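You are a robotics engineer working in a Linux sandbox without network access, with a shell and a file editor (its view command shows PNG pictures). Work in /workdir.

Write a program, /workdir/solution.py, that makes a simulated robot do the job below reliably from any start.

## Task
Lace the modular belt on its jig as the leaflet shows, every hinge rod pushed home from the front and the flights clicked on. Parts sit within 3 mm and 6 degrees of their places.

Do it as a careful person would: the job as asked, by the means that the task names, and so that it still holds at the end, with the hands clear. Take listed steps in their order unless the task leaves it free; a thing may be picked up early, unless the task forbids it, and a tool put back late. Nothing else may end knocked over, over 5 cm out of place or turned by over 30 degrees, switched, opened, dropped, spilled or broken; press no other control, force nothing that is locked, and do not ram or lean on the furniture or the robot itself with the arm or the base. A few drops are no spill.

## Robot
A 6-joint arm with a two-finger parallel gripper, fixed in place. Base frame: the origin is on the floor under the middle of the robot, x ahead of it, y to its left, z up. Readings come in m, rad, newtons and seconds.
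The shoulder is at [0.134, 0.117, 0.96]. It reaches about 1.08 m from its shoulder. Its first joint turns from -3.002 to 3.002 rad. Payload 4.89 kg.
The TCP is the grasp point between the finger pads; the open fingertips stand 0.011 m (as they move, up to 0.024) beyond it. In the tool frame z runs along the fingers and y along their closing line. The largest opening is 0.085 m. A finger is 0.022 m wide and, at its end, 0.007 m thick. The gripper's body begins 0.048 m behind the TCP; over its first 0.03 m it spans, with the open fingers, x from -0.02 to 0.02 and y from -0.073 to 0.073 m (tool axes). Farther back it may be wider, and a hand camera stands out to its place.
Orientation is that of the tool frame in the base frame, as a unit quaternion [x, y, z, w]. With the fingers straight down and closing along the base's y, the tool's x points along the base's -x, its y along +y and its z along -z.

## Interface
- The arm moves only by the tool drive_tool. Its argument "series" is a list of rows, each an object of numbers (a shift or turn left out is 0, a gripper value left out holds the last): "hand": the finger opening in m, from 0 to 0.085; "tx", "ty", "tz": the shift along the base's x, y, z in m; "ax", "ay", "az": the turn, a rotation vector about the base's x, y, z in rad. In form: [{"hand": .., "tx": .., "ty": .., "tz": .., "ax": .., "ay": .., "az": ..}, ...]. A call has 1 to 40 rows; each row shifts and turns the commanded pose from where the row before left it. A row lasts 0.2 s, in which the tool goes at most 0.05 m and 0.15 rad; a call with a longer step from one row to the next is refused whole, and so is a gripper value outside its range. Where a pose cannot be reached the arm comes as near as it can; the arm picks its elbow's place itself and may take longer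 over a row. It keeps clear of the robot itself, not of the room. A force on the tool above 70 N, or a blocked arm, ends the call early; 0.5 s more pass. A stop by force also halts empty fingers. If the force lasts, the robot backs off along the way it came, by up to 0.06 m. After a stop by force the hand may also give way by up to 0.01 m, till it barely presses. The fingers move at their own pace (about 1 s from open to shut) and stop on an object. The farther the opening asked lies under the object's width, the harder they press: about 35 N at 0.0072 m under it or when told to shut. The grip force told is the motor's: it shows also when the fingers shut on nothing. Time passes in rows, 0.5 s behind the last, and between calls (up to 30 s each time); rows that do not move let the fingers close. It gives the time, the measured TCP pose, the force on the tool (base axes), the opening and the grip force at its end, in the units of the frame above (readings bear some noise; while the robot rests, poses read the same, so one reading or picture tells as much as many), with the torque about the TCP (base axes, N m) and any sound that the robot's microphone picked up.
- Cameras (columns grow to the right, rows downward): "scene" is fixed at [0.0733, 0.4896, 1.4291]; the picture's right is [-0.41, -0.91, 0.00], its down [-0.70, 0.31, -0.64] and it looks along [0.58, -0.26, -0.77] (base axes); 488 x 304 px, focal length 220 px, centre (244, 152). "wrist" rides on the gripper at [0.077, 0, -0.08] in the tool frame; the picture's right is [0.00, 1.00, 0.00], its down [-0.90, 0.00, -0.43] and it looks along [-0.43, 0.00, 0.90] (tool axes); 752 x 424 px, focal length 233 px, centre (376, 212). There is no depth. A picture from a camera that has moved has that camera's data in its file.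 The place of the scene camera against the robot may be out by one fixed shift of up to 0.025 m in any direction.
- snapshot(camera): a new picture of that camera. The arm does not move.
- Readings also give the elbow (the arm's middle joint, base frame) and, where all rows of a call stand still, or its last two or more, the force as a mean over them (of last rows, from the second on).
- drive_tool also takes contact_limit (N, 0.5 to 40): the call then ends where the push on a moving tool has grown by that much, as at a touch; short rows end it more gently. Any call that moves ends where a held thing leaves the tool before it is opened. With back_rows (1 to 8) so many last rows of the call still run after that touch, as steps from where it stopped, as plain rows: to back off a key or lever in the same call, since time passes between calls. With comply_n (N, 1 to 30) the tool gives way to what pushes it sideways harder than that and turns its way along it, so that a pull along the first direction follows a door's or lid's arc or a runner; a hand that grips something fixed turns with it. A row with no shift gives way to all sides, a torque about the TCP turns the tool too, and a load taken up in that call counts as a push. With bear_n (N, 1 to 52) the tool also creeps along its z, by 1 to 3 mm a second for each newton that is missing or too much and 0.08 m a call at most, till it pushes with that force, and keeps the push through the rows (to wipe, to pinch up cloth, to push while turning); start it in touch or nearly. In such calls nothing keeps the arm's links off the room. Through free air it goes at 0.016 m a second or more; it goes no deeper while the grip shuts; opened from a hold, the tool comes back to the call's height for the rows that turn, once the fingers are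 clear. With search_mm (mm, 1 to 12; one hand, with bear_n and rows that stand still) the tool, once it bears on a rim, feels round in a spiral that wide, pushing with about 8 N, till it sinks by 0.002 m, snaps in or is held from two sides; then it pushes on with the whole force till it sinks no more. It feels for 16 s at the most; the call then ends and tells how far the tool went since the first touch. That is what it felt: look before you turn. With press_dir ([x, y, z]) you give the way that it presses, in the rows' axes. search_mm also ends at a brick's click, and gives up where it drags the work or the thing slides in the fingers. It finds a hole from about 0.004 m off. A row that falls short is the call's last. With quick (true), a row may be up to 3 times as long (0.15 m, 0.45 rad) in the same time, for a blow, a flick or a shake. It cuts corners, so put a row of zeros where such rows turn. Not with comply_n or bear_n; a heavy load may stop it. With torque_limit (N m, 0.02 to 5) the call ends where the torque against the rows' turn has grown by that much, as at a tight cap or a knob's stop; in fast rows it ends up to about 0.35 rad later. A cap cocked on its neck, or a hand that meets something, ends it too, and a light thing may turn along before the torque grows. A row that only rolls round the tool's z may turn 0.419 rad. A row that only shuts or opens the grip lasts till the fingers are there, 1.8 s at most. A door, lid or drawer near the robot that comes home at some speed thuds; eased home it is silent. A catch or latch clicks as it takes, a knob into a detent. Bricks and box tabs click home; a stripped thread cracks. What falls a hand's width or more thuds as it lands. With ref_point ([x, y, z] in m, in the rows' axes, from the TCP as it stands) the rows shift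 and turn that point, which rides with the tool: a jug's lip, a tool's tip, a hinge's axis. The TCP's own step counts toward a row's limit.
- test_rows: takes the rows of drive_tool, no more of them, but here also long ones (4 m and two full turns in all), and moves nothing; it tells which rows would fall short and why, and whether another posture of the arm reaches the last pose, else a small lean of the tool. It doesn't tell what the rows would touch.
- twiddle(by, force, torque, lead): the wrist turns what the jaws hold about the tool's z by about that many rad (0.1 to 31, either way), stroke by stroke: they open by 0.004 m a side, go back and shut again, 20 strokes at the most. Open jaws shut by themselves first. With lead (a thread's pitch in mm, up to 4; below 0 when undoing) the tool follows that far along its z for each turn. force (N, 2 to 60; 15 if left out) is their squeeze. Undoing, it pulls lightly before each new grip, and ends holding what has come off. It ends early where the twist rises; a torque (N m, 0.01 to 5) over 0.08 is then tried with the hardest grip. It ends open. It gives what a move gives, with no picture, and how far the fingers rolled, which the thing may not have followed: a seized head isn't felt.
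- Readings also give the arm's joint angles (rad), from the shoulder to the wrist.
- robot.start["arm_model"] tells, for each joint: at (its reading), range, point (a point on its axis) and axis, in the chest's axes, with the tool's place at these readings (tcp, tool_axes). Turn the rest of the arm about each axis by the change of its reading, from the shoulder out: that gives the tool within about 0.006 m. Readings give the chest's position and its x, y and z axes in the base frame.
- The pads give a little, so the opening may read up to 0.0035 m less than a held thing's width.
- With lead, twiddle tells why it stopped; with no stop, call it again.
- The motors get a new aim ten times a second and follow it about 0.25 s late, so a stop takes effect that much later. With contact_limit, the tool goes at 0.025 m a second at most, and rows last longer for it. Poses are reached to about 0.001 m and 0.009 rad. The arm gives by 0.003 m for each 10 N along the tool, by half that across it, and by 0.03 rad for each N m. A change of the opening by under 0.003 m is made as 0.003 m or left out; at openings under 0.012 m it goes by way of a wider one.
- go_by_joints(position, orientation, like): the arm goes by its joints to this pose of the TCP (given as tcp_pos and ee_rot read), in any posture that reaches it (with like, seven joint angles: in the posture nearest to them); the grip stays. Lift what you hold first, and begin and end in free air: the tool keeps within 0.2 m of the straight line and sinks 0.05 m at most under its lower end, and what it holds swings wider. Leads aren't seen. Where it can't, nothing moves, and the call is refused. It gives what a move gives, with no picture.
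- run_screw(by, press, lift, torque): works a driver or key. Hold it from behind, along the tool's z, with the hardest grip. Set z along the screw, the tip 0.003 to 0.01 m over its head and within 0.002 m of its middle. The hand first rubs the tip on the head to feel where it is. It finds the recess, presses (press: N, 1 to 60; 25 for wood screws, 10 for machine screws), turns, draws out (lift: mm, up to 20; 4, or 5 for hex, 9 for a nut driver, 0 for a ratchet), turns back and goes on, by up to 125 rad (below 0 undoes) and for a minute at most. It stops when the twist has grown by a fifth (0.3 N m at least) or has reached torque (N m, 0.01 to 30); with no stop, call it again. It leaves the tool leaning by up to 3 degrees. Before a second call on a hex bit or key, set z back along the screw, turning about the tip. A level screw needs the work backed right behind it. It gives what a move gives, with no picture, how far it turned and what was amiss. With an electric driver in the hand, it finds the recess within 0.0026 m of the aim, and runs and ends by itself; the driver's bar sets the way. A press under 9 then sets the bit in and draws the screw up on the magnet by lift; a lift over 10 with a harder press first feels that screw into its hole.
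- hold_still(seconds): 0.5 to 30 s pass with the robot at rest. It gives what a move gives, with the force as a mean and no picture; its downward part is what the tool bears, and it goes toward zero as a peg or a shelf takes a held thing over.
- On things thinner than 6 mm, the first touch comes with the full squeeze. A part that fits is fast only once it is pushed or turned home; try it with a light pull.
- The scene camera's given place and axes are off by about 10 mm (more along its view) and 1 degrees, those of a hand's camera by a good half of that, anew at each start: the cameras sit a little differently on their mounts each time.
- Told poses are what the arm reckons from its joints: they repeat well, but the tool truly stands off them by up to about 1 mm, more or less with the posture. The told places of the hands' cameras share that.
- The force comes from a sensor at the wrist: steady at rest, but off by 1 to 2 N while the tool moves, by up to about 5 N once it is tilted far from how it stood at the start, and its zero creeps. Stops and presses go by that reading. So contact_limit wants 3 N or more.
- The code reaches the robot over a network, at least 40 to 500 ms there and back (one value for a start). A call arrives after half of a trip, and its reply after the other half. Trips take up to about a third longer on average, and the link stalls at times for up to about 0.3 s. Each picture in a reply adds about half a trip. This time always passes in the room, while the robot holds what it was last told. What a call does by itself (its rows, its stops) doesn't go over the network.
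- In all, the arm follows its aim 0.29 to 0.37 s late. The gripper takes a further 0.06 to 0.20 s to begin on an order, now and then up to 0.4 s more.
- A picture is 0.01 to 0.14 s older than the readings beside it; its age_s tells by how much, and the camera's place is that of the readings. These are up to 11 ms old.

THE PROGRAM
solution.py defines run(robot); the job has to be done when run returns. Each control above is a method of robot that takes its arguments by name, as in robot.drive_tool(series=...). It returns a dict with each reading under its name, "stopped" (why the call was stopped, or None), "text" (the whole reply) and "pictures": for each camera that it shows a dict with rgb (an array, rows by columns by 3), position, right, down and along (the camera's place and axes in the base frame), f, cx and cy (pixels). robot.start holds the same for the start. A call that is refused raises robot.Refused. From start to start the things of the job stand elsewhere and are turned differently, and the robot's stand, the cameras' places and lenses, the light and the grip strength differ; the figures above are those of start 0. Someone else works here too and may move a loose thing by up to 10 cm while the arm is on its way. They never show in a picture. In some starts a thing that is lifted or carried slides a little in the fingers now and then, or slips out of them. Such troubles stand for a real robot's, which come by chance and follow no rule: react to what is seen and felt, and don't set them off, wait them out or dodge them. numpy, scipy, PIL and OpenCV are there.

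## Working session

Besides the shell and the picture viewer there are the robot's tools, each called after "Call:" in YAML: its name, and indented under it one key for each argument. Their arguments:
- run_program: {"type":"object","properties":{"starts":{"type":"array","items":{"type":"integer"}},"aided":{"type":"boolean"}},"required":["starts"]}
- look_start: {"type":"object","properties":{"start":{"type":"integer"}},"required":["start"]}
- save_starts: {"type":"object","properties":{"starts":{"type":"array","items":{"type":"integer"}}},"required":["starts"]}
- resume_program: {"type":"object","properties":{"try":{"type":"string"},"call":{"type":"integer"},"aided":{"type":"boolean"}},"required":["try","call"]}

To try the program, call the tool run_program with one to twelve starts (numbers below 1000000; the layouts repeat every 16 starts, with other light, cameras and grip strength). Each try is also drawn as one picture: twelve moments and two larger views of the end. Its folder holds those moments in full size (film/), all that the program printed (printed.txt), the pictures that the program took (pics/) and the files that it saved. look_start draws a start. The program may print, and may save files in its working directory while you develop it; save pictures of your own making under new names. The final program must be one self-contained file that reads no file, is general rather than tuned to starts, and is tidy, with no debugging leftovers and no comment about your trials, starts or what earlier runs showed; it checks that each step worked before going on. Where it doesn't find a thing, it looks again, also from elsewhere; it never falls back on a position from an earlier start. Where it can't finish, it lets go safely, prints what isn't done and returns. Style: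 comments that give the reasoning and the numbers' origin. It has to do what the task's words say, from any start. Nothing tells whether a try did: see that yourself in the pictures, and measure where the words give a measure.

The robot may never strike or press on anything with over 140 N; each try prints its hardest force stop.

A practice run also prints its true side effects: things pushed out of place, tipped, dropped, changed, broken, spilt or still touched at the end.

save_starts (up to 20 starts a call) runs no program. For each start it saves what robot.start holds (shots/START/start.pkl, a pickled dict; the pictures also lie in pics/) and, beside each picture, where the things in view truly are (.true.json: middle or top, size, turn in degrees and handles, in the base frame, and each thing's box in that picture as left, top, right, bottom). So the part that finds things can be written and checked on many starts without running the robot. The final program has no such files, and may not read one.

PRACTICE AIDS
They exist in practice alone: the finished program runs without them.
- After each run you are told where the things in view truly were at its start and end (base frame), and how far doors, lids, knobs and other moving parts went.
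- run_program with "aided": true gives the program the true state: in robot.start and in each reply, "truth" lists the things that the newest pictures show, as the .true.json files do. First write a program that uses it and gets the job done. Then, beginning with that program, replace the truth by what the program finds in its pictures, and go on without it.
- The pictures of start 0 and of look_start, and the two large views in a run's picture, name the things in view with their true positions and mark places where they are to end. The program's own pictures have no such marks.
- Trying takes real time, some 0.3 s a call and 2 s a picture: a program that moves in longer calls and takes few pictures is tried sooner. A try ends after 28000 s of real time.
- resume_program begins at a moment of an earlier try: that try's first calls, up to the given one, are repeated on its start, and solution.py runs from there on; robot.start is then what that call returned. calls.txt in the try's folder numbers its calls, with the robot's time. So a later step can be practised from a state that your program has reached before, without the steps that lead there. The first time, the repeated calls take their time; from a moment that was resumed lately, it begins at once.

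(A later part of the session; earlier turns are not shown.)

```bash
cd /workdir; cat src/a_models.py src/b_vision.py
```

```text
"""Lace the modular belt on its jig, as the leaflet shows.

The leaflet's steps: seven modules go on the jig's teeth, starting at the red comb, plain and
studded by turns, each with its two-knuckle side toward the comb; six rods go into the six
hinges from the front; three flights are clicked onto the studded modules.

Everything is located by fitting the outline of a solid model to the wrist camera's pictures.
The jig doubles as the target on which that camera's mount is calibrated. Parts are measured
again in the fingers before they are set, and each step is checked by sight and by touch.

Poses are 4 x 4 matrices in the base frame, lengths are metres. The parts' sizes are written
in mm; they were measured in close pictures, scaled by the 40 mm pitch on the jig's label.
"""
import functools
import itertools

import cv2
import numpy as np
from scipy.spatial.transform import Rotation

MM = 1e-3
DEG = np.pi / 180
UP = np.array([0.0, 0.0, 1.0])


class Trouble(Exception):
    """A step did not work out; the caller looks again and retries, or gives up."""


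# ------------------------------------------------------------------------------ geometry

def pose(shift=(0, 0, 0), turn=(0, 0, 0)):
    T = np.eye(4)
    T[:3, :3] = cv2.Rodrigues(np.array(turn, float))[0]
    T[:3, 3] = shift
    return T


def shift(x=0, y=0, z=0):
    """A pure shift, given in mm."""
    return pose(np.array([x, y, z]) * MM)


def turn(x=0, y=0, z=0):
    """A pure turn, given as a rotation vector in degrees."""
    return pose(turn=np.array([x, y, z]) * DEG)


def inv(T):
    back = np.eye(4)
    back[:3, :3] = T[:3, :3].T
    back[:3, 3] = -T[:3, :3].T @ T[:3, 3]
    return back


def apply(T, points):
    return np.asarray(points, float) @ T[:3, :3].T + T[:3, 3]


def rotvec(R):
    return Rotation.from_matrix(R[:3, :3]).as_rotvec()


def misfit(place, T):
    """How far T lies from a place, in that place's axes: (shift in mm, turn in degrees)."""
    between = inv(place) @ T
    return between[:3, 3] / MM, rotvec(between) / DEG


def within(place, T, mm, degrees):
    off, turned = misfit(place, T)
    return np.linalg.norm(off) <= mm and np.linalg.norm(turned) <= degrees


def bearing(vector):
    """The direction of a vector seen from above, in degrees."""
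    return np.arctan2(vector[1], vector[0]) / DEG


def unit(vector):
    return vector / np.linalg.norm(vector)


def ramp(value, low, high):
    return np.clip((value - low) / (high - low), 0, 1)


# -------------------------------------------------------------------------------- models

def box(x0, x1, y0, y1, z0, z1):
    return np.array(list(itertools.product((x0, x1), (y0, y1), (z0, z1))), float) * MM


def hull(*corner_sets):
    """A convex piece is just its corners; its outline is taken when it is drawn."""
    return np.vstack(corner_sets)


def lathe(profile, axis):
    """A round piece about the y or z axis, from (height, radius) pairs."""
    angles = np.arange(16) * np.pi / 8
    ring = np.array([[r * np.cos(a), r * np.sin(a), h] for h, r in profile for a in angles])
    return (ring if axis == "z" else ring[:, [0, 2, 1]]) * MM


def knuckle(side, y0, y1):
    """A hinge knuckle: 14 mm across, its bore half a pitch from the module's middle."""
    arc = [(20 + 7 * np.cos(a), 7 + 7 * np.sin(a)) for a in np.linspace(-90, 90, 13) * DEG]
    return np.array([[side * x, y, z] for x, z in arc + [(10, 0), (10, 14)]
                     for y in (y0, y1)]) * MM


class Shape:
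    """A solid of one colour, made of convex pieces."""

    def __init__(self, name, colour, pieces):
        self.name, self.colour, self.pieces = name, colour, pieces
        self.corners = np.vstack(pieces)
        self.low, self.high = self.corners.min(0), self.corners.max(0)
        self.middle = (self.low + self.high) / 2

    def resting(self, attitude, gap=0):
        """The pose with this attitude, centred over the origin, `gap` mm above z = 0."""
        x, y, _ = apply(attitude, self.middle)
        return pose([-x, -y, gap * MM - apply(attitude, self.corners)[:, 2].min()]) @ attitude


PITCH = 40          # mm, from the jig's label
BED_HEIGHT = 24     # mm from the bench top to the jig's bed
BENCH_GUESS = 0.74  # m, a usual bench height; only for the first search, the jig gives the rest

# Module: origin under its middle, x toward the three knuckles, y along the hinges.
_LINK = [box(-11.75, 11.75, -27.7, 27.7, 0, 14), knuckle(1, -5.2, 5.2),
         knuckle(1, 17.3, 27.7), knuckle(1, -17.3, -27.7),
         knuckle(-1, 6.45, 16.15), knuckle(-1, -6.45, -16.15)]
_STUD = lathe([(14, 2.9), (17.65, 2.9), (19.35, 1.75)], "z")
PLAIN = Shape("plain module", "blue", _LINK)
STUDDED = Shape("studded module", "white",
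                _LINK + [apply(shift(y=y), _STUD) for y in (-18, 18)])
MODULES = PLAIN, STUDDED
BOUNDS = Shape("box round a module", None, [box(-27, 27, -28, 28, 0, 14)])
# Rod: origin under the head, y toward the point.
ROD = Shape("rod", "orange", [lathe([(-12.8, 4.6), (-11.8, 5.6), (-1, 5.6), (0, 4.6)], "y"),
                              lathe([(-1, 2.8), (52, 2.8), (56.1, 1)], "y")])
HEAD = Shape("rod's head", "orange", ROD.pieces[:1])
# Flight: origin under its foot, y along it, z up the chamfered blade.
FLIGHT = Shape("flight", "green",
               [box(-9.85, 9.85, -27.7, 27.7, 0, 8.7),
                hull(box(-2.8, 2.8, -26.3, 26.3, 3, 35.6), box(-1.4, 1.4, -27.7, 27.7, 3, 35.6),
                     box(-1.4, 1.4, -26.3, 26.3, 3, 37))])

# Jig: origin on the bed at the middle tooth, x away from the red comb, y toward the back.
_TOOTH = hull(box(-5.6, 5.6, -9.6, 9.6, 0, 3.1), box(-3.1, 3.1, -6.9, 6.9, 3.1, 7))
TEETH = Shape("teeth", "spot", [apply(shift(x=k * PITCH), _TOOTH) for k in range(-3, 4)])
PLATE = Shape("plate", "not wood", [box(-185.2, 155, -40, 40, -23, -18)])
BED = Shape("bed", "white", [box(-170, 150, -23, 23, -18, 0)])
COMB = Shape("comb", "red", [box(-168, -137, -28, 28, 0, 14)])
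COMB_TOP = np.array([-156, 0, 14]) * MM
BOLTS = [Shape("bolt", "dark", [box(x - 7, x + 7, y - 7, y + 7, -18, -11)])
         for x in (-177, 147) for y in (-32, 32)]
JIG = [TEETH, PLATE, BED, COMB] + BOLTS
# Leaflet: origin in the middle of its lower edge; z runs up the sheet, which leans back.
SHEET = Shape("leaflet", "white", [box(-212, 212, 0, 2, 0, 306)])
SHEET_LEAN = turn(x=-30)
# For keeping clear of it: the sheet with 8 mm to spare, and its foot, in the bench's axes.
PLACARD = Shape("leaflet", "white", [box(-220, 220, -6, 10, 0, 314)])
FOOT = Shape("leaflet's foot", "white", [box(-220, 220, 0, 165, 0, 4)])
# The stretch of the rod rest under one rod, in that rod's frame: floor, rails and their posts.
CRADLE = Shape("rod rest", "dark", [box(-19, 19, 0, 55, -18.6, -14)] + [
    box(-x, x, y, y + 6, -18.6, top) for y in (2, 42) for x, top in ((17, -2.8), (7, 1.5))])
# What the hand needs free round the belt: all that stands higher than a module on the bench.
WORKROOM = Shape("room to work", None, [box(-165, 165, -120, 60, -3, 100)])

# The ways in which a part can be set down, the useful one first. The hand cannot turn a part
# through much more than 105 degrees over the bench, so an overturned module is let go leaning
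# on its knuckles, from where it topples upright. The last ways only take it somewhere roomier.
# A fallen flight lies on its foot's edge and its blade's tip, a rod on its head and its point.
_LINK_WAYS = turn(), turn(y=75), turn(y=-75), turn(y=180), turn(x=90), turn(x=-90)
RESTS = {shape: [shape.resting(attitude) for attitude in attitudes] for shape, attitudes in (
    (PLAIN, _LINK_WAYS), (STUDDED, _LINK_WAYS), (ROD, [turn(x=-3)]),
    (FLIGHT, (turn(), turn(y=104), turn(y=-104), turn(x=90), turn(x=-90))))}
# A flight may also lie with its blade on the jig's plate, or stand on that blade.
FLIGHT_LIES = [FLIGHT.resting(turn(y=angle)) for angle in (0, 104, 90, 180)]
CRADLED_ROD = ROD.resting(turn(), gap=13)

# The finished belt in the jig's frame, in the leaflet's order. A hinge lies half a pitch
# behind a module, 7 mm up; a rod is home when its head meets the 56 mm wide belt.
BELT = ([(MODULES[k % 2], shift(x=(k - 3) * PITCH)) for k in range(7)]
        + [(ROD, shift((k - 2.5) * PITCH, -28, 7)) for k in range(6)]
        + [(FLIGHT, shift((k - 3) * PITCH, 0, 14)) for k in (1, 3, 5)])


def comes_to_lie(shape, rest):
    """Where a part ends that is let go in this rest; a leaning module rolls on by 18 mm."""
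    leaning = shape in MODULES and 0.1 < rest[2, 2] < 0.9
    return shift(x=-18 * np.sign(rest[0, 2])) if leaning else rest


def finger_length(opening):
    """How far the fingertips stand beyond the TCP (mm): they swing on an arc as they shut.

    The ends are the robot's data; the values between were felt on the bench top.
    """
    return float(np.interp(opening / MM, (11, 20, 40, 56, 70, 85), (24.3, 24, 22.7, 20, 16.5, 11)))


def hand_pieces(opening):
    """The fingers, their links and the palm in the tool frame, as the wrist camera sees them."""
    gap, tip = opening / MM / 2, finger_length(opening)
    side = [box(-11, 11, gap, gap + 7.5, tip - 38, tip),
            hull(box(-8, 8, gap + 7, gap + 13, tip - 5, tip - 4),
                 box(-8, 8, gap + 7, gap + 17, tip - 42, tip - 41)),
            hull(box(-14, 14, gap + 3, gap + 14, tip - 46, tip - 36),
                 box(-20, 20, gap + 2, gap + 14, tip - 58, tip - 57),
                 box(-20, 20, 6, 20, -76, -75)),
            hull(box(-14, 14, gap + 10, gap + 32, tip - 54, tip - 42),
                 box(-14, 14, 25, 50 + gap / 2, -76, -75))]
    return side + [piece * [1, -1, 1] for piece in side] + [box(-30, 30, -38, 38, -76, -62)]


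# -------------------------------------------------------------------------------- vision

# The colour maps below are ratios between channels, taken after the bench's pine has been
# scaled to this tone; that takes out brightness and colour cast.
PINE = np.array([210.0, 170.0, 115.0])
NEAR = 20 * MM  # nothing nearer to the lens than this is drawn


def pine_mask(rgb):
    hue, saturation, value = cv2.split(cv2.cvtColor(rgb, cv2.COLOR_RGB2HSV))
    return (hue > 10) & (hue < 25) & (saturation > 55) & (saturation < 170) & (value > 70)


def sample(image, pixels):
    """The image at fractional pixels, which are given as an array (rows, columns, 2)."""
    pixels = np.asarray(pixels, np.float32)
    return cv2.remap(image, pixels[..., 0], pixels[..., 1], cv2.INTER_CUBIC,
                     borderMode=cv2.BORDER_REPLICATE)


def paint(size, outlines):
    """A mask (rows, columns) that is 1 inside the convex hull of each set of pixels."""
    mask = np.zeros(size, np.uint8)
    for pixels in outlines:
        sixteenths = np.round(np.clip(pixels, -20000, 20000) * 16).astype(np.int32)
        cv2.fillConvexPoly(mask, cv2.convexHull(sixteenths), 1, cv2.LINE_8, 4)
    return mask


def grow(mask, pixels):
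    return cv2.dilate(mask, cv2.getStructuringElement(cv2.MORPH_ELLIPSE, (2 * pixels + 1,) * 2))


class View:
    """One picture, with the pose of the camera that took it."""

    def __init__(self, picture, mount=np.eye(4)):
        raw = np.ascontiguousarray(picture["rgb"], np.uint8)
        self.pine = pine_mask(raw)
        gain = PINE / np.median(raw[self.pine], 0) if self.pine.mean() > 0.02 else 1
        self.rgb = (raw * gain).astype(np.float32)
        self.size = raw.shape[:2]
        self.focal = picture["f"]
        self.centre = np.array([picture["cx"], picture["cy"]]) - 0.5
        axes = np.stack([picture["right"], picture["down"], picture["along"]], 1)
        self.told = pose(picture["position"], rotvec(axes))
        self.camera = self.told @ mount
        self.blocked = np.zeros(self.size, np.uint8)
        self.maps = {}

    def colour(self, name):
        """A map from 0 to 1 of how surely each pixel has this colour.

        Each ramp spans the gap between a part's own ratio and that of its nearest
        look-alike: the jig's steel for blue, the floor for green, shaded pine for orange.
        """
        if name not in self.maps:
            r, g, b = cv2.split(self.rgb + 4)
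            rules = {
                "blue": lambda: ramp((b - r) / (b + r), 0.16, 0.32),
                "green": lambda: ramp((g - np.maximum(r, b)) / (g + np.maximum(r, b)), 0.06, 0.2),
                "orange": lambda: ramp((r - g) / (r + g), 0.15, 0.23) * ramp(g / b, 1.1, 1.4),
                "red": lambda: ramp((r - g) / (r + g), 0.1, 0.22) * ramp(g / b, 1.35, 1.15),
                "not wood": lambda: ramp(b / r, 0.62, 0.85),
                "white": lambda: (self.colour("not wood") * ramp(g, 60, 110)
                                  * ramp(np.maximum(b, g) / r, 1.7, 1.4)),
                "dark": lambda: ramp(g, 120, 70),
                # Darker than its surroundings, however the steel bed happens to shine.
                "spot": lambda: ramp(g / cv2.morphologyEx(g, cv2.MORPH_CLOSE, np.ones((41, 41))),
                                     0.85, 0.55),
            }
            self.maps[name] = rules[name]().astype(np.float32)
        return self.maps[name]

    def lens(self, seen):
        """Pixels of points given in the camera's frame."""
        return seen[..., :2] / np.maximum(seen[..., 2:], 5 * MM) * self.focal + self.centre

    def pixels(self, points):
        return self.lens(apply(inv(self.camera), points))

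    def on_level(self, pixels, height):
        """Where the rays through these pixels meet a level plane."""
        slopes = (np.asarray(pixels, float) - self.centre) / self.focal
        rays = np.concatenate([slopes, np.ones_like(slopes[..., :1])], -1) @ self.camera[:3, :3].T
        eye = self.camera[:3, 3]
        return eye + rays * (height - eye[2]) / np.minimum(rays[..., 2:], -1e-3)

    def lookup(self, image, points, otherwise):
        """An image's values where these points appear, `otherwise` outside the picture."""
        pixels = self.pixels(points)
        seen = self.inside(pixels)
        column, row = np.moveaxis(np.round(pixels * seen[..., None]).astype(int), -1, 0)
        return np.where(seen, image[row, column], otherwise)

    def cover(self, pieces):
        """The mask of convex pieces given in the base frame."""
        outlines = []
        for piece in pieces:
            seen = apply(inv(self.camera), piece)
            # What reaches behind the lens is cut off just before it.
            ahead, behind = seen[seen[:, 2] > NEAR], seen[seen[:, 2] <= NEAR][:, None]
            cuts = ahead + (behind - ahead) * (ahead[:, 2:] - NEAR) / (ahead - behind)[..., 2:]
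            if len(ahead):
                outlines.append(self.lens(np.vstack([ahead, cuts.reshape(-1, 3)])))
        return paint(self.size, outlines)

    def inside(self, pixels, margin=0):
        return ((pixels >= margin) & (pixels <= np.array(self.size[::-1]) - 1 - margin)).all(-1)


def placed(shape, T):
    return [apply(T, piece) for piece in shape.pieces]


def outline(view, to_camera, shape, blocked):
    """Points along a shape's visible outline: (model points, pixels, outward normals)."""
< truncated lines 338-431 >
...[9:12] * DEG)

    def _edges(self, x, layers, reach):
        T, mount = self._poses(x)
        edges, total = [], 0
        for view, shape, hidden in layers:
            points, pixels, normals = outline(view, inv(view.camera @ mount) @ T, shape, hidden)
            if len(points):
                off, good = find_edges(view, shape.colour, pixels, normals, reach)
                edges.append((view, points[good], normals[good],
                              ((pixels * normals).sum(1) + off)[good]))
                total += len(points)
        return edges, total

    def _errors(self, x, edges):
        T, mount = self._poses(x)
        return np.concatenate([
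            (view.lens(apply(inv(view.camera @ mount) @ T, points)) * normals).sum(1) + x[12] - at
            for view, points, normals, at in edges])


def agreement(view, shape, T, hidden):
    """How well a part's colour fills its silhouette and stops there.

    Gives the share that is filled, the share of a rim round it that has the colour too, and
    the share of the silhouette that is in view at all.
    """
    pixels = view.pixels(apply(T, shape.corners))
    body = view.cover(placed(shape, T))
    rim = grow(body, 4) - grow(body, 1)
    likeness = view.colour(shape.colour)
    seen, seen_rim = (body > 0) & (hidden == 0), (rim > 0) & (hidden == 0)
    if seen.sum() < 20 or not seen_rim.any():
        return 0.0, 1.0, 0.0
    return (likeness[seen].mean(), likeness[seen_rim].mean(),
            seen.sum() / body.sum() * view.inside(pixels).mean())


def match_silhouettes(view, shape, signs, window, guesses):
    """Slides each guess's silhouette over a window of the picture.

    `signs` is +1 on the part's colour, -1 off it and 0 where the picture is hidden. Gives
    (score, pose) for each guess, the best first.
    """
    zoom = min(1.0, 36 / np.ptp(view.pixels(apply(guesses[0], shape.corners)), axis=0).max())
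    corner = np.array(window[:2], float)
    warp = np.c_[np.eye(2) * zoom, -corner * zoom]
    patch = cv2.warpAffine(signs, warp, tuple(np.ceil((window[2:] - corner) * zoom).astype(int)))
    results = []
    for T in guesses:
        pieces = [view.pixels(piece) * zoom for piece in placed(shape, T)]
        low = np.vstack(pieces).min(0) - 3
        size = np.ceil(np.vstack(pieces).max(0) - low + 4).astype(int)[::-1]
        if (size > patch.shape).any():
            continue
        body = paint(size, [piece - low for piece in pieces])
        kernel = 2.0 * body - grow(body, 2)
        scores = cv2.matchTemplate(patch, kernel.astype(np.float32), cv2.TM_CCORR)
        _, best, _, at = cv2.minMaxLoc(scores)
        middle = apply(T, shape.middle)
        moved = view.on_level(view.pixels(middle) + corner + (np.array(at) - low) / zoom, middle[2])
        results.append((best / abs(kernel).sum(), pose(moved - middle) @ T))
    return sorted(results, key=lambda result: -result[0])


def settle(view, shape, guess, hidden, spread=(20, 20, 0.5, 0.5, 0.5, 20)):
    """Fits a part that rests on something level: it is free to slide and turn, little more."""
    return Fit([(view, shape, hidden)], guess, pose(apply(guess, shape.middle)), spread)


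def merit(view, shape, fit, hidden):
    """From 0 to 1: how surely the picture shows this part at the fitted pose."""
    filled, spilt, visible = agreement(view, shape, fit.pose, hidden)
    return (filled - spilt) * (0.4 + 0.6 * fit.support) * ramp(visible, 0.45, 0.7)


def find_parts(view, shape, bench, hidden, wanted):
    """All parts of one shape that rest on the bench where `wanted(point)`: [(merit, pose)]."""
    likeness = view.colour(shape.colour) * (hidden == 0)
    signs = ((2 * likeness - 1) * (hidden == 0)).astype(np.float32)
    count, labels, blobs, middles = cv2.connectedComponentsWithStats(
        (likeness > 0.5).astype(np.uint8))
    found = []
    for label in sorted(range(1, count), key=lambda label: -blobs[label, 4]):
        left, top, width, height, area = blobs[label]
        spot = view.on_level(middles[label], bench + 10 * MM) - 10 * MM * UP
        if area < 20 or not wanted(spot):
            continue
        body = view.cover(placed(shape, pose(spot) @ RESTS[shape][0]))
        if not 0.25 * body.sum() < area < 6 * body.sum():
            continue
        pad = 0.6 * np.ptp(view.pixels(spot + shape.corners), axis=0).max() + 6
        window = np.array([left - pad, top - pad, left + width + pad, top + height + pad])
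        rests = FLIGHT_LIES if shape is FLIGHT else RESTS[shape][:1]
        if shape is ROD:
            # A rod's size hardly tells its height, but the grey of the rest round it does.
            blob = (labels == label).astype(np.uint8)
            around = (grow(blob, 7) > grow(blob, 2)) & (hidden == 0)
            if view.colour("not wood")[around].sum() > around.sum() / 4:
                rests = [CRADLED_ROD]
        # A thin rod misses its silhouette sooner than a broad part does, when turned.
        guesses = [pose(spot) @ turn(z=yaw) @ rest for rest in rests
                   for yaw in range(0, 360, 6 if shape is ROD else 10)]
        # One blob may be two parts that touch in the picture.
        for _ in range(1 + (area > 1.4 * body.sum())):
            fits, tried = [], []
            for score, T in match_silhouettes(view, shape, signs, window, guesses):
                if score < 0.35 or len(tried) == 4:
                    break
                if not any(within(other, T, 6, 13) for other in tried):
                    tried.append(T)
                    fit = settle(view, shape, T, hidden)
                    fits.append((merit(view, shape, fit, hidden), fit.pose))
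            best = max(fits, key=lambda result: result[0], default=(0, None))
            if best[0] < 0.45:
                break
            found.append(best)
            signs[grow(view.cover(placed(shape, best[1])), 1) > 0] = -0.5
    return found


def guess_stray(sights, shape, cloud, sunk):
    """Rough poses, the best first, at which a part fills its colour's patch in all the pictures.

    Many random poses round the densest spot of that colour each feel their own way downhill.
    """
    def strayed(points):
        return np.mean([view.lookup(image, points, 1) for view, image in maps], 0)

    def costs_of(spots, turns):
        points = spots[:, None] + skin @ turns.as_matrix().transpose(0, 2, 1)
        short = [np.clip(extents - (view.pixels(points) @ compass).max(1), 0, 12).mean(1)
                 for view, extents in patches]
        return strayed(points).mean(1) + np.mean(short, 0) / 3 + sunk(points) / 5

    # A point costs nothing on the colour, 1 where it is hidden, and 1 more for each pixel beside.
    maps = []
    for view, hidden in sights:
        coloured = (view.colour(shape.colour) > 0.5) & (hidden == 0)
        beside = cv2.distanceTransform(np.uint8(~coloured & (hidden == 0)), cv2.DIST_L2, 3)
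        maps.append((view, ~coloured + np.minimum(beside, 12)))
    cloud = cloud[strayed(cloud) < 0.7]
    if len(cloud) < 5:
        return []
    dice = np.random.default_rng(0)
    near = np.linalg.norm(dice.choice(cloud, (100, 1)) - cloud, axis=2) < 40 * MM
    cloud = cloud[near[(near @ (1 - strayed(cloud))).argmax()]]
    # The part must also reach as far as that patch does, in each of twelve directions.
    compass = np.array([[np.cos(a), np.sin(a)] for a in np.arange(12) * np.pi / 6]).T
    patches = []
    for view, image in maps:
        pixels = np.argwhere((image == 0) & (grow(view.cover([cloud]), 4) > 0))[:, ::-1]
        patches += [(view, (pixels @ compass).max(0))] if len(pixels) else []
    chords = np.vstack([dice.choice(piece, (120 // len(shape.pieces), 2)) for piece in shape.pieces])
    share = dice.beta(0.3, 0.3, (len(chords), 1))  # mostly near the pieces' corners
    skin = chords[:, 0] * share + chords[:, 1] * (1 - share) - shape.middle
    spots, turns = dice.choice(cloud, 2000), Rotation.from_quat(dice.normal(size=(2000, 4)))
    costs = costs_of(spots, turns)
    for rounds, stride, kept in ((20, 5, 600), (40, 2.5, 200), (80, 1, 200)):  # strides in mm
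        for k in range(rounds):
            steps = dice.normal(size=(len(spots), 3)) * stride
            new_spots = spots + steps * MM * (k % 2 == 0)
            new_turns = Rotation.from_rotvec(steps / 25 * (k % 2)) * turns
            new_costs = costs_of(new_spots, new_turns)
            down = new_costs < costs
            spots[down], turns[down], costs[down] = new_spots[down], new_turns[down], new_costs[down]
        best = np.argsort(costs)[:kept]
        spots, turns, costs = spots[best], turns[best], costs[best]
    return [pose(spot, vector) @ pose(-shape.middle) for spot, vector in zip(spots, turns.as_rotvec())]


def find_stray(sights, shape, cloud, sunk, hints):
    """A part that lies any way up among these points, or at a hinted pose: (merit, pose) or None.

    `sights` lists (view, mask of the pixels that tell nothing) from several sides;
    `sunk(points)` tells how many mm a set of points reaches into solid things.
    """
    layers = [(view, shape, hidden) for view, hidden in sights]
    tried, found = list(hints), []
    for T in guess_stray(sights, shape, cloud, sunk):
        if len(tried) < 12 and not any(look_alike(shape, other, T, 5) for other in tried):
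            tried.append(T)
    for T in tried:
        fit = Fit(layers, T, pose(apply(T, shape.middle)), (8, 8, 8, 15, 15, 15),
                  (8, 6, 4, 3, 2, 2, 1.5))
        filled, spilt, _ = np.median([agreement(view, shape, fit.pose, hidden)
                                      for view, hidden in sights], 0)
        sure = (filled - spilt) * ramp(sunk(apply(fit.pose, shape.pieces[0])), 5, 1)
        found.append((fit.count * sure, fit.support * sure, fit.pose))
    return max(found, key=lambda result: result[0])[1:] if found else None


def tell_faces(views, T):
    """A module's pose, turned over if need be: its outline is the same upside down.

    The pocket for the tooth, 12 by 20 mm, is a dark patch in the underside.
    """
    def squareness(view, T):
        clear = not view.lookup(view.blocked, apply(T, pocket), 1).any()
        return clear * unit(T[:3, 3] - view.camera[:3, 3]) @ T[:3, 2]

    pocket, face = grid(range(-4, 5, 2), range(-8, 9, 2), [0]), grid((-9, 9), range(-24, 25, 4), [0])
    over = shift(z=7) @ turn(x=180) @ shift(z=-7)
    view, under = max(itertools.product(views, (T, T @ over)), key=lambda pair: squareness(*pair))
    light = [view.lookup(view.rgb.sum(2), apply(under, points), 0) for points in (pocket, face)]
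    return under if np.percentile(light[0], 15) < 0.8 * np.median(light[1]) else under @ over


def look_alike(shape, one, other, mm):
    """Whether each piece at one pose has a piece at the other within so many mm."""
    middles = np.array([piece.mean(0) for piece in shape.pieces])
    if len(middles) < 3:
        # Two middles in a line say too little; a flight's ends and a rod's point add to them.
        middles = np.vstack([middles, shape.middle * [1, 0, 1] + np.outer([shape.low[1], shape.high[1]], [0, 1, 0])])
    gaps = np.linalg.norm(apply(one, middles)[:, None] - apply(other, middles), axis=2)
    return gaps.min(1).max() < mm * MM


def best_probed(view, probes, spots, yaws):
    """The level pose at which sets of probe points fall best on their colours: (score, pose).

    `probes` lists (points, colour, sign); the score runs from 0 to 1.
    """
    best = (0.0, None)
    probes = [(points, np.where(view.blocked, 0.4, 0.5 + sign * (view.colour(colour) - 0.5)))
              for points, colour, sign in probes]
    for yaw in yaws:
        scores = np.mean([view.lookup(image, spots[:, None] + apply(turn(z=yaw), points), 0.4).mean(1)
                          for points, image in probes], 0)
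        if scores.max() > best[0]:
            best = scores.max(), pose(spots[scores.argmax()]) @ turn(z=yaw)
    return best


def grid(xs, ys, zs):
    return np.array(list(itertools.product(xs, ys, zs)), float) * MM


def jig_layers(view, jig, others=()):
    """The outlines that locate the jig: its teeth on the bed and its plate on the bench."""
    def hidden(shapes):
        pieces = [piece for shape in shapes for piece in placed(shape, jig)]
        return view.blocked | grow(view.cover(pieces + list(others)), 3)
    return [(view, TEETH, hidden([COMB])), (view, PLATE, hidden([COMB, BED] + BOLTS))]


def spot_jig(view, combs, yaws):
    """The jig's pose, or None, given some places for the top of its comb and some yaws."""
    teeth = np.arange(-3, 4) * PITCH
    probes = [(grid(teeth, (-3, 0, 3), [5]), "spot", 1),
              (grid(teeth + PITCH / 2, (-14, 0, 14), [0]), "white", 1),
              (grid(teeth, (-34, 34), [-18]), "dark", 1),
              (grid((-163, -156), (-20, 0, 20), [14]), "red", 1),
              (hull(grid(teeth, (-50, 50), [-24]), grid([168], (-20, 0, 20), [-24])),
               "not wood", -1)]
    probes = [(points - COMB_TOP, colour, sign) for points, colour, sign in probes]
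    score, T = best_probed(view, probes, combs, yaws)
    if score < 0.62:
        return None
    T = T @ pose(-COMB_TOP)
    fit = Fit(jig_layers(view, T), T, T, (20, 20, 20, 0, 0, 5), (6, 5, 4, 3, 2, 2))
    return fit.pose if fit.support > 0.5 else None


def find_jig(view):
    """The jig's pose from one picture, or None. Each red patch is tried as its comb."""
    _, _, blobs, middles = cv2.connectedComponentsWithStats(
        (view.colour("red") > 0.4).astype(np.uint8))
    middles = middles[1:][np.argsort(-blobs[1:, 4])[:8]]
    near = range(-15, 16, 5)
    for rise in (0, -0.03, 0.03, -0.06, 0.06) if len(middles) else ():
        level = BENCH_GUESS + rise + BED_HEIGHT * MM + COMB_TOP[2]
        combs = (view.on_level(middles, level)[:, None] + grid(near, near, [0])).reshape(-1, 3)
        jig = spot_jig(view, combs, range(0, 360, 2))
        if jig is not None:
            # The teeth look alike one pitch along; only the comb tells which is which.
            filled, _, visible = agreement(view, COMB, jig, view.blocked)
            if filled > 0.45 and visible > 0.8:
                return jig
    return None


def find_leaflet(view, jig):
    """The leaflet's pose, or None. It stands behind the jig, facing about the same way."""
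    along, rise = np.linspace(-195, 195, 9), np.linspace(15, 150, 4)
    probes = [(apply(SHEET_LEAN, grid(along, [0], [12])), "white", 1),
              (apply(SHEET_LEAN, grid((-200, 200), [0], rise)), "white", 1),
              (grid(along, [-14], [0]), "white", -1),
              (apply(SHEET_LEAN, grid((-230, 230), [0], rise)), "white", -1)]
    spots = apply(jig, grid(range(-300, 301, 12), range(80, 501, 12), [-BED_HEIGHT]))
    score, T = best_probed(view, probes, spots, bearing(jig[:, 0]) + np.arange(-39, 40, 3))
    if score < 0.7:
        return None
    return Fit([(view, SHEET, view.blocked)], T @ SHEET_LEAN, T, (15, 15, 0, 1, 0, 3)).pose
```

```bash
cd /workdir; sed -n 115,215p src/b_vision.py; cat src/c_arm.py
```

```text
def outline(view, to_camera, shape, blocked):
    """Points along a shape's visible outline: (model points, pixels, outward normals)."""
    rims = []
    for piece in shape.pieces:
        seen = apply(to_camera, piece)
        if seen[:, 2].min() > NEAR:
            pixels = view.lens(seen)
            order = cv2.convexHull(pixels.astype(np.float32), returnPoints=False)[:, 0]
            sides = np.roll(pixels[order], -1, 0) - pixels[order]
            lengths = np.linalg.norm(sides, axis=1) + 1e-9
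            normals = sides[:, ::-1] * [1, -1] / lengths[:, None]
            rims.append((piece[order], seen[order, 2], pixels[order], sides, lengths, normals))
    found = [np.zeros((0, 7))]
    for rim in rims:
        corners, depths, starts, sides, lengths, normals = rim
        marks = np.r_[0, np.cumsum(lengths)]
        along = np.arange(1, marks[-1], max(1.5, marks[-1] / 250))
        i = np.searchsorted(marks, along) - 1
        j = (i + 1) % len(corners)
        share = (along - marks[i]) / lengths[i]
        pixels = starts[i] + sides[i] * share[:, None]
        keep = view.inside(pixels, 4)
        # Blur rounds sharp corners off, and where two pieces meet there is no outline.
        for mark in marks[:-1][(normals * np.roll(normals, 1, 0)).sum(1) < 0.7]:
            keep &= abs((along - mark + marks[-1] / 2) % marks[-1] - marks[-1] / 2) > 1.2
        for other in rims:
            if other is not rim:
                beyond = (pixels + 1.5 * normals[i]) @ other[5].T - (other[2] * other[5]).sum(1)
                keep &= beyond.max(1) > 0.5
        share = (share * depths[i] / (share * depths[i] + (1 - share) * depths[j]))[:, None]
        found.append(np.c_[corners[i] * (1 - share) + corners[j] * share, pixels, normals[i]][keep])
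    found = np.vstack(found)
    column, row = np.round(found[:, 3:5]).astype(int).T
    found = found[blocked[row, column] == 0]
    return found[:, :3], found[:, 3:5], found[:, 5:]


def find_edges(view, colour, pixels, normals, reach):
    """How far along each normal the picture's edge lies (pixels), and whether there is one.

    The edge is the steepest change in the picture at which the part's colour ends.
    """
    steps = np.arange(-reach - 2.5, reach + 2.6, 0.5)
    lines = pixels[:, None] + normals[:, None] * steps[:, None]
    across = (normals[:, ::-1] * [-0.7, 0.7])[:, None]
    profile = sum(sample(view.rgb, lines + k * across) for k in (-1, 0, 1)) / 3
    likeness = sample(view.colour(colour), lines)
    slope = np.linalg.norm(profile[:, 2:] - profile[:, :-2], axis=2)
    before, here, after = slope[:, 2:-4], slope[:, 3:-3], slope[:, 4:-2]
    ends = np.clip(likeness[:, :-8] - likeness[:, 8:], 0, 1)
    steps = steps[4:-4]
    merit = here * ends * ((here > before) & (here >= after) & (ends > 0.25) & (here > 5))
    best = np.arange(len(pixels)), (merit * np.exp(-0.5 * (steps / (reach + 0.5)) ** 2)).argmax(1)
    bend = np.minimum(before[best] - 2 * here[best] + after[best], -1e-6)
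    fine = np.clip((before[best] - after[best]) / (2 * bend), -0.5, 0.5)
    return steps[best[1]] + 0.5 * fine, merit[best] > 0


class Fit:
    """Fits a pose so that a model's outline falls on the edges of one or more pictures.

    `layers` lists (view, shape, mask of hidden pixels). The pose may move from `guess` along
    and about the axes of `frame`; `spread` gives the expected size of these six moves (mm and
    degrees) and `mount_spread` that of the camera's on its mount. A last unknown takes up
    the fraction of a pixel by which blur fattens or thins every outline.
    """
    NOISE = 0.5  # pixels; more than one edge's own scatter, since neighbours err together

    def __init__(self, layers, guess, frame, spread, reaches=(5, 4, 3, 2, 2, 1.5),
                 mount_spread=(0,) * 6, start=(0,) * 6):
        self.guess, self.frame = guess, frame
        self.scale = np.r_[spread, mount_spread, 0.3]
        free = np.flatnonzero(self.scale)
        x = np.r_[start, np.zeros(7)]
        self.support = self.count = 0
        for reach in reaches:
            edges, total = self._edges(x, layers, reach)
            if sum(len(edge[1]) for edge in edges) < 8:
                self.support = 0
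                break
            for _ in range(3):
                errors = self._errors(x, edges)
                slopes = np.stack([self._errors(x + 0.01 * np.eye(13)[k], edges) - errors
                                   for k in free], 1) * 100 / self.NOISE
                weighted = slopes.T / (1 + (errors / (0.3 * reach)) ** 2)
                prior = self.scale[free] ** -2.0
                x[free] -= np.linalg.solve(weighted @ slopes + np.diag(prior),
                                           weighted @ errors / self.NOISE + prior * x[free])
            self.count = int((abs(self._errors(x, edges)) < 0.8).sum())
            self.support = self.count / total
        self.moved = x[:6]
        self.pose, self.mount = self._poses(x)

    def _poses(self, x):
        moved = self.frame @ pose(x[:3] * MM, x[3:6] * DEG) @ inv(self.frame) @ self.guess
        return moved, pose(x[6:9] * MM, x[9:12] * DEG)

    def _edges(self, x, layers, reach):
        T, mount = self._poses(x)
        edges, total = [], 0
# ----------------------------------------------------------------------------------- arm

# The arm's build, read off its joint model: the first joint's axis at shoulder height, the
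# two long links, and the wrist's three offsets.
SHOULDER = np.array([0.06, 0, 0.96])
UPPER_ARM, FOREARM, SIDESTEP, WRIST, HAND = 0.425, 0.392, 0.134, 0.1, 0.242
ROLL_LIMIT = 172 * DEG  # the last joint stops at 175 degrees
WIDE = 85 * MM
LENS = np.array([77, 0, -80]) * MM  # the wrist camera's place in the tool frame


def hand_down(position, heading, tilt=0):
    """The tool pointing down, its camera looking toward `heading` (degrees).

    A positive tilt swings the fingers forward and so brings the camera lower.
    """
    return pose(position) @ turn(z=heading) @ turn(y=180 - tilt)


def vantages(spot, distance, heading, slant):
    """Tool poses that show a spot from so many mm away, the best first.

    Best is to look toward `heading`, `slant` degrees off the vertical. The line of sight runs
    15 degrees off the tool's axis, through the part of the picture that the hand leaves free.
    """
    sight = apply(turn(y=-15), UP)
    wanted = apply(turn(z=heading) @ turn(y=180 - slant), UP)
    choices = []
    for aside, tilt in itertools.product(range(-180, 180, 30), range(-60, 31, 15)):
        T = hand_down(spot, heading + aside, tilt) @ pose(-LENS - distance * MM * sight)
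        miss = np.linalg.norm(T[:3, :3] @ sight - wanted) / DEG
        choices.append((miss + abs(tilt) / 4 + abs(aside) / 15, T))
    return [T for _, T in sorted(choices, key=lambda choice: choice[0])]


def raised(T, mm):
    return shift(z=mm) @ T


class Posture:
    """How the arm stands, elbow up, when its tool is at T."""

    def __init__(self, T):
        self.tool = T
        along = T[:3, 2]
        wrist = T[:3, 3] - HAND * along
        out = wrist - SHOULDER
        radius = max(np.hypot(*out[:2]), SIDESTEP)
        left = turn(z=bearing(out) - np.arcsin(SIDESTEP / radius) / DEG)[:3, 1]
        axis = unit(np.cross(along, left))
        self.unrolled = np.stack([-axis, np.cross(axis, along), along], 1)
        self.roll = np.arctan2(*(T[:3, 0] @ self.unrolled)[1::-1])
        self.joints = wrist - np.array([0 * axis, WRIST * axis, WRIST * axis + SIDESTEP * left])
        reach = self.joints[2] - SHOULDER
        span = np.linalg.norm(reach)
        bend = np.clip((UPPER_ARM ** 2 + span ** 2 - FOREARM ** 2) / (2 * UPPER_ARM * span), -1, 1)
        lean = np.arccos(reach[2] / span) - np.arccos(bend)
        # Stretched out, the elbow keeps a reserve; leaning back by 0.2 rad, the upper arm may
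        # meet the robot's body; a tool that points along `left` is a singularity.
        self.possible = (radius > 0.3 and span < UPPER_ARM + FOREARM - 6 * MM and lean > -0.17
                         and abs(self.roll) < ROLL_LIMIT and abs(along @ left) < 0.95)

    def balls(self):
        """The wrist's housings and the forearm's end as (x, y, z, radius), drawn generously."""
        forearm = self.joints[2] + 0.1 * unit(SHOULDER - self.joints[2])
        cap = self.joints[0] - 0.02 * self.tool[:3, 2]
        return np.c_[np.vstack([self.joints, forearm, cap]), np.full(5, 0.065)]


@functools.cache
def hand_balls(opening):
    """The hand as (x, y, z, radius) in the tool frame.

    The fingers are points on their surface, since they must go within millimetres of things.
    """
    gap, tip = opening / MM / 2, finger_length(opening)
    side = np.vstack([
        np.c_[grid(np.linspace(-11, 11, 6), (gap, gap + 7.5), tip - np.r_[0:40:6]), np.zeros(84)],
        np.c_[grid((-8, 0, 8), [gap + 13], tip - np.r_[5:40:10]), np.zeros(12)],
        np.array([[0, gap + 16, tip - 48, 18], [0, 55, -60, 24]]) * MM])
    body = [[0, 0, z, 42] for z in (-90, -115, -140, -165, -190)]
    # The camera and its bracket stand out on one side, the gripper's plug on the other.
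    fittings = [[81, 0, -92, 24], [50, 0, -105, 24], [-38, 0, -92, 21], [-38, 0, -114, 21]]
    return np.vstack([side, side * [1, -1, 1, 1], np.array(body + fittings) * MM])


def part_balls(shape, T):
    """Points on the edges and faces of the box round a part, at radius zero."""
    points = np.array(list(itertools.product(*np.linspace(shape.low, shape.high, 4).T)))
    return np.c_[apply(T, points), np.zeros(len(points))]


class Obstacles:
    """A level floor and the boxes round the pieces of some solids, given as (shape, pose)."""

    def __init__(self, floor, solids):
        self.floor = floor
        boxes = [(inv(T), piece.min(0), piece.max(0)) for shape, T in solids
                 for piece in shape.pieces]
        self.turns = np.array([back[:3, :3].T for back, _, _ in boxes]).reshape(-1, 3, 3)
        self.shifts = np.array([back[:3, 3] - (low + high) / 2
                                for back, low, high in boxes]).reshape(-1, 1, 3)
        self.halves = np.array([(high - low) / 2 for _, low, high in boxes]).reshape(-1, 1, 3)

    def gap(self, balls):
        """The least distance (mm) from these balls to any obstacle."""
        beyond = abs(balls[:, :3] @ self.turns + self.shifts) - self.halves
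        distances = np.linalg.norm(np.maximum(beyond, 0), axis=2) + np.minimum(beyond.max(2), 0)
        return (np.vstack([distances, balls[:, 2] - self.floor]) - balls[:, 3]).min() / MM

    def room(self, T, balls):
        """The gap left by the wrist and by balls that ride on the tool at T, if T is in reach."""
        posture = Posture(T)
        if not posture.possible:
            return -np.inf
        return self.gap(np.vstack([posture.balls(), np.c_[apply(T, balls[:, :3]), balls[:, 3]]]))


def glide(start, goal):
    """Poses from start to goal, the TCP going straight and the last joint turning evenly.

    The shortest turn of the tool will not do: it often leads through that joint's stop.
    """
    first, last = Posture(start).roll, Posture(goal).roll
    off, _ = misfit(start, goal)
    count = 1 + int(max(np.linalg.norm(off) / 35, abs(last - first) / 0.12,
                        np.linalg.norm(goal[:3, 2] - start[:3, 2]) / 0.12))
    poses = []
    for share in np.arange(1, count) / count:
        T = start + share * (goal - start)
        T[:3, 2] = unit(T[:3, 2])
        T[:3, :3] = Posture(T).unrolled
        poses.append(T @ pose(turn=(0, 0, first + share * (last - first))))
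    return poses + [goal]


def plan_route(start, goal, obstacles, balls, margin=12):
    """The lowest clear way from start to goal, as legs of poses, or None.

    A part that is carried low comes to no harm if it slips out. Where the direct way is
    barred, the route rises, and then also draws in toward the robot, away from the leaflet.
    """
    def via(T, height, inward):
        outward = unit((T[:3, 3] - SHOULDER) * [1, 1, 0])
        return pose((height - T[2, 3]) * UP - inward * MM * outward) @ T

    leaving, arriving = (obstacles.room(T, balls) for T in (start, goal))
    if arriving < 0:
        return None
    needs = min(margin, leaving - 1), margin, min(margin, arriving - 1)
    detours = itertools.product((0, 15, 40, 70, 120, 190), (0, 60, 130, 220, -100))
    for rise, inward in sorted(detours, key=lambda detour: 2 * detour[0] + abs(detour[1])):
        height = max(start[2, 3], goal[2, 3]) + rise * MM
        corners = [start, via(start, height, inward), via(goal, height, inward), goal]
        legs = [glide(a, b) for a, b in zip(corners, corners[1:])]
        if all(obstacles.room(T, balls) >= need for leg, need in zip(legs, needs) for T in leg):
            return legs
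    return None


def rows_between(start, goal, pace=45):
    """Rows of drive_tool for a straight move, each of at most `pace` mm and 0.14 rad."""
    step = np.r_[goal[:3, 3] - start[:3, 3], rotvec(goal @ inv(start))]
    count = 1 + int(max(np.linalg.norm(step[:3]) / MM / pace, np.linalg.norm(step[3:]) / 0.14))
    return [dict(zip(("tx", "ty", "tz", "ax", "ay", "az"), (step / count).tolist()))] * count


class Arm:
    """The robot's moves, each reckoned from its latest reading."""
    REST = [{"tz": 0.0}] * 2  # two still rows outlast the 0.37 s by which the arm lags

    def __init__(self, robot):
        self.robot = robot
        self.reading = robot.start
        self.snaps = 0  # how often the microphone has heard something snap home
        self.holds = 0  # the width of the part in the fingers

    @property
    def pose(self):
        return pose(self.reading["tcp_pos"], Rotation.from_quat(self.reading["ee_rot"]).as_rotvec())

    @property
    def width(self):
        return self.reading["grip_width"]

    def drive(self, rows, **options):
        """Runs the rows; False if something stopped them."""
        for first in range(0, len(rows), 40):
            self.reading = self.robot.drive_tool(series=rows[first:first + 40], **options)
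            self.snaps += any(word in str(self.reading.get("heard")) for word in ("snap", "click"))
            if "left the tool" in self.reading["text"] or self.width < self.holds - 3 * MM:
                self.holds = 0
                raise Trouble("a part slipped out of the fingers")
            if self.reading["stopped"]:
                return False
        return True

    def follow(self, legs):
        rows, here = [], self.pose
        for leg in legs:
            if not within(here, leg[-1], 0.5, 0.5):
                for T in leg:
                    rows += rows_between(here, T)
                    here = T
                rows += self.REST
        if not self.drive(rows) or not within(here, self.pose, 8, 4):
            raise Trouble("the arm was held up on its way")

    def move(self, goal, tolerance=2.0):
        """Goes straight to the goal through free air, correcting till within so many mm.

        The joints' dead band is about half a millimetre, so finer aims are not always met.
        """
        for _ in range(3):
            if within(goal, self.pose, tolerance, 0.5):
                return
            if not self.drive(rows_between(self.pose, goal, 20) + self.REST):
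                raise Trouble("the arm was held up on its way")

    def feel(self, goal, newtons, pace):
        """Goes straight toward the goal until something pushes back with so many newtons.

        The arm is left slack. Gives how far it ended short of the goal (mm).
        """
        way = unit(goal[:3, 3] - self.pose[:3, 3])
        stopped = not self.drive(rows_between(self.pose, goal, pace), contact_limit=newtons)
        short = (goal[:3, 3] - self.pose[:3, 3]) @ way / MM
        if not stopped and short > 2:
            self.drive(rows_between(goal, self.pose) + self.REST)
        return short

    def search(self, way, newtons):
        """Feels round for a hole within 3 mm, pushes into it, and leaves the arm slack."""
        self.drive(self.REST, bear_n=newtons, search_mm=3, press_dir=way.tolist())
        # The arm gives by at least 0.15 mm for each newton.
        for _ in range(3):
            force = np.array(self.reading["force"])
            if np.linalg.norm(force) > 4:
                self.drive(rows_between(pose(), pose(0.15 * MM * force)) + self.REST)

    def grip(self, opening):
        self.holds = 0
        if abs(opening - self.width) > 3 * MM:
            self.drive([{"hand": float(opening)}] + self.REST)
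```

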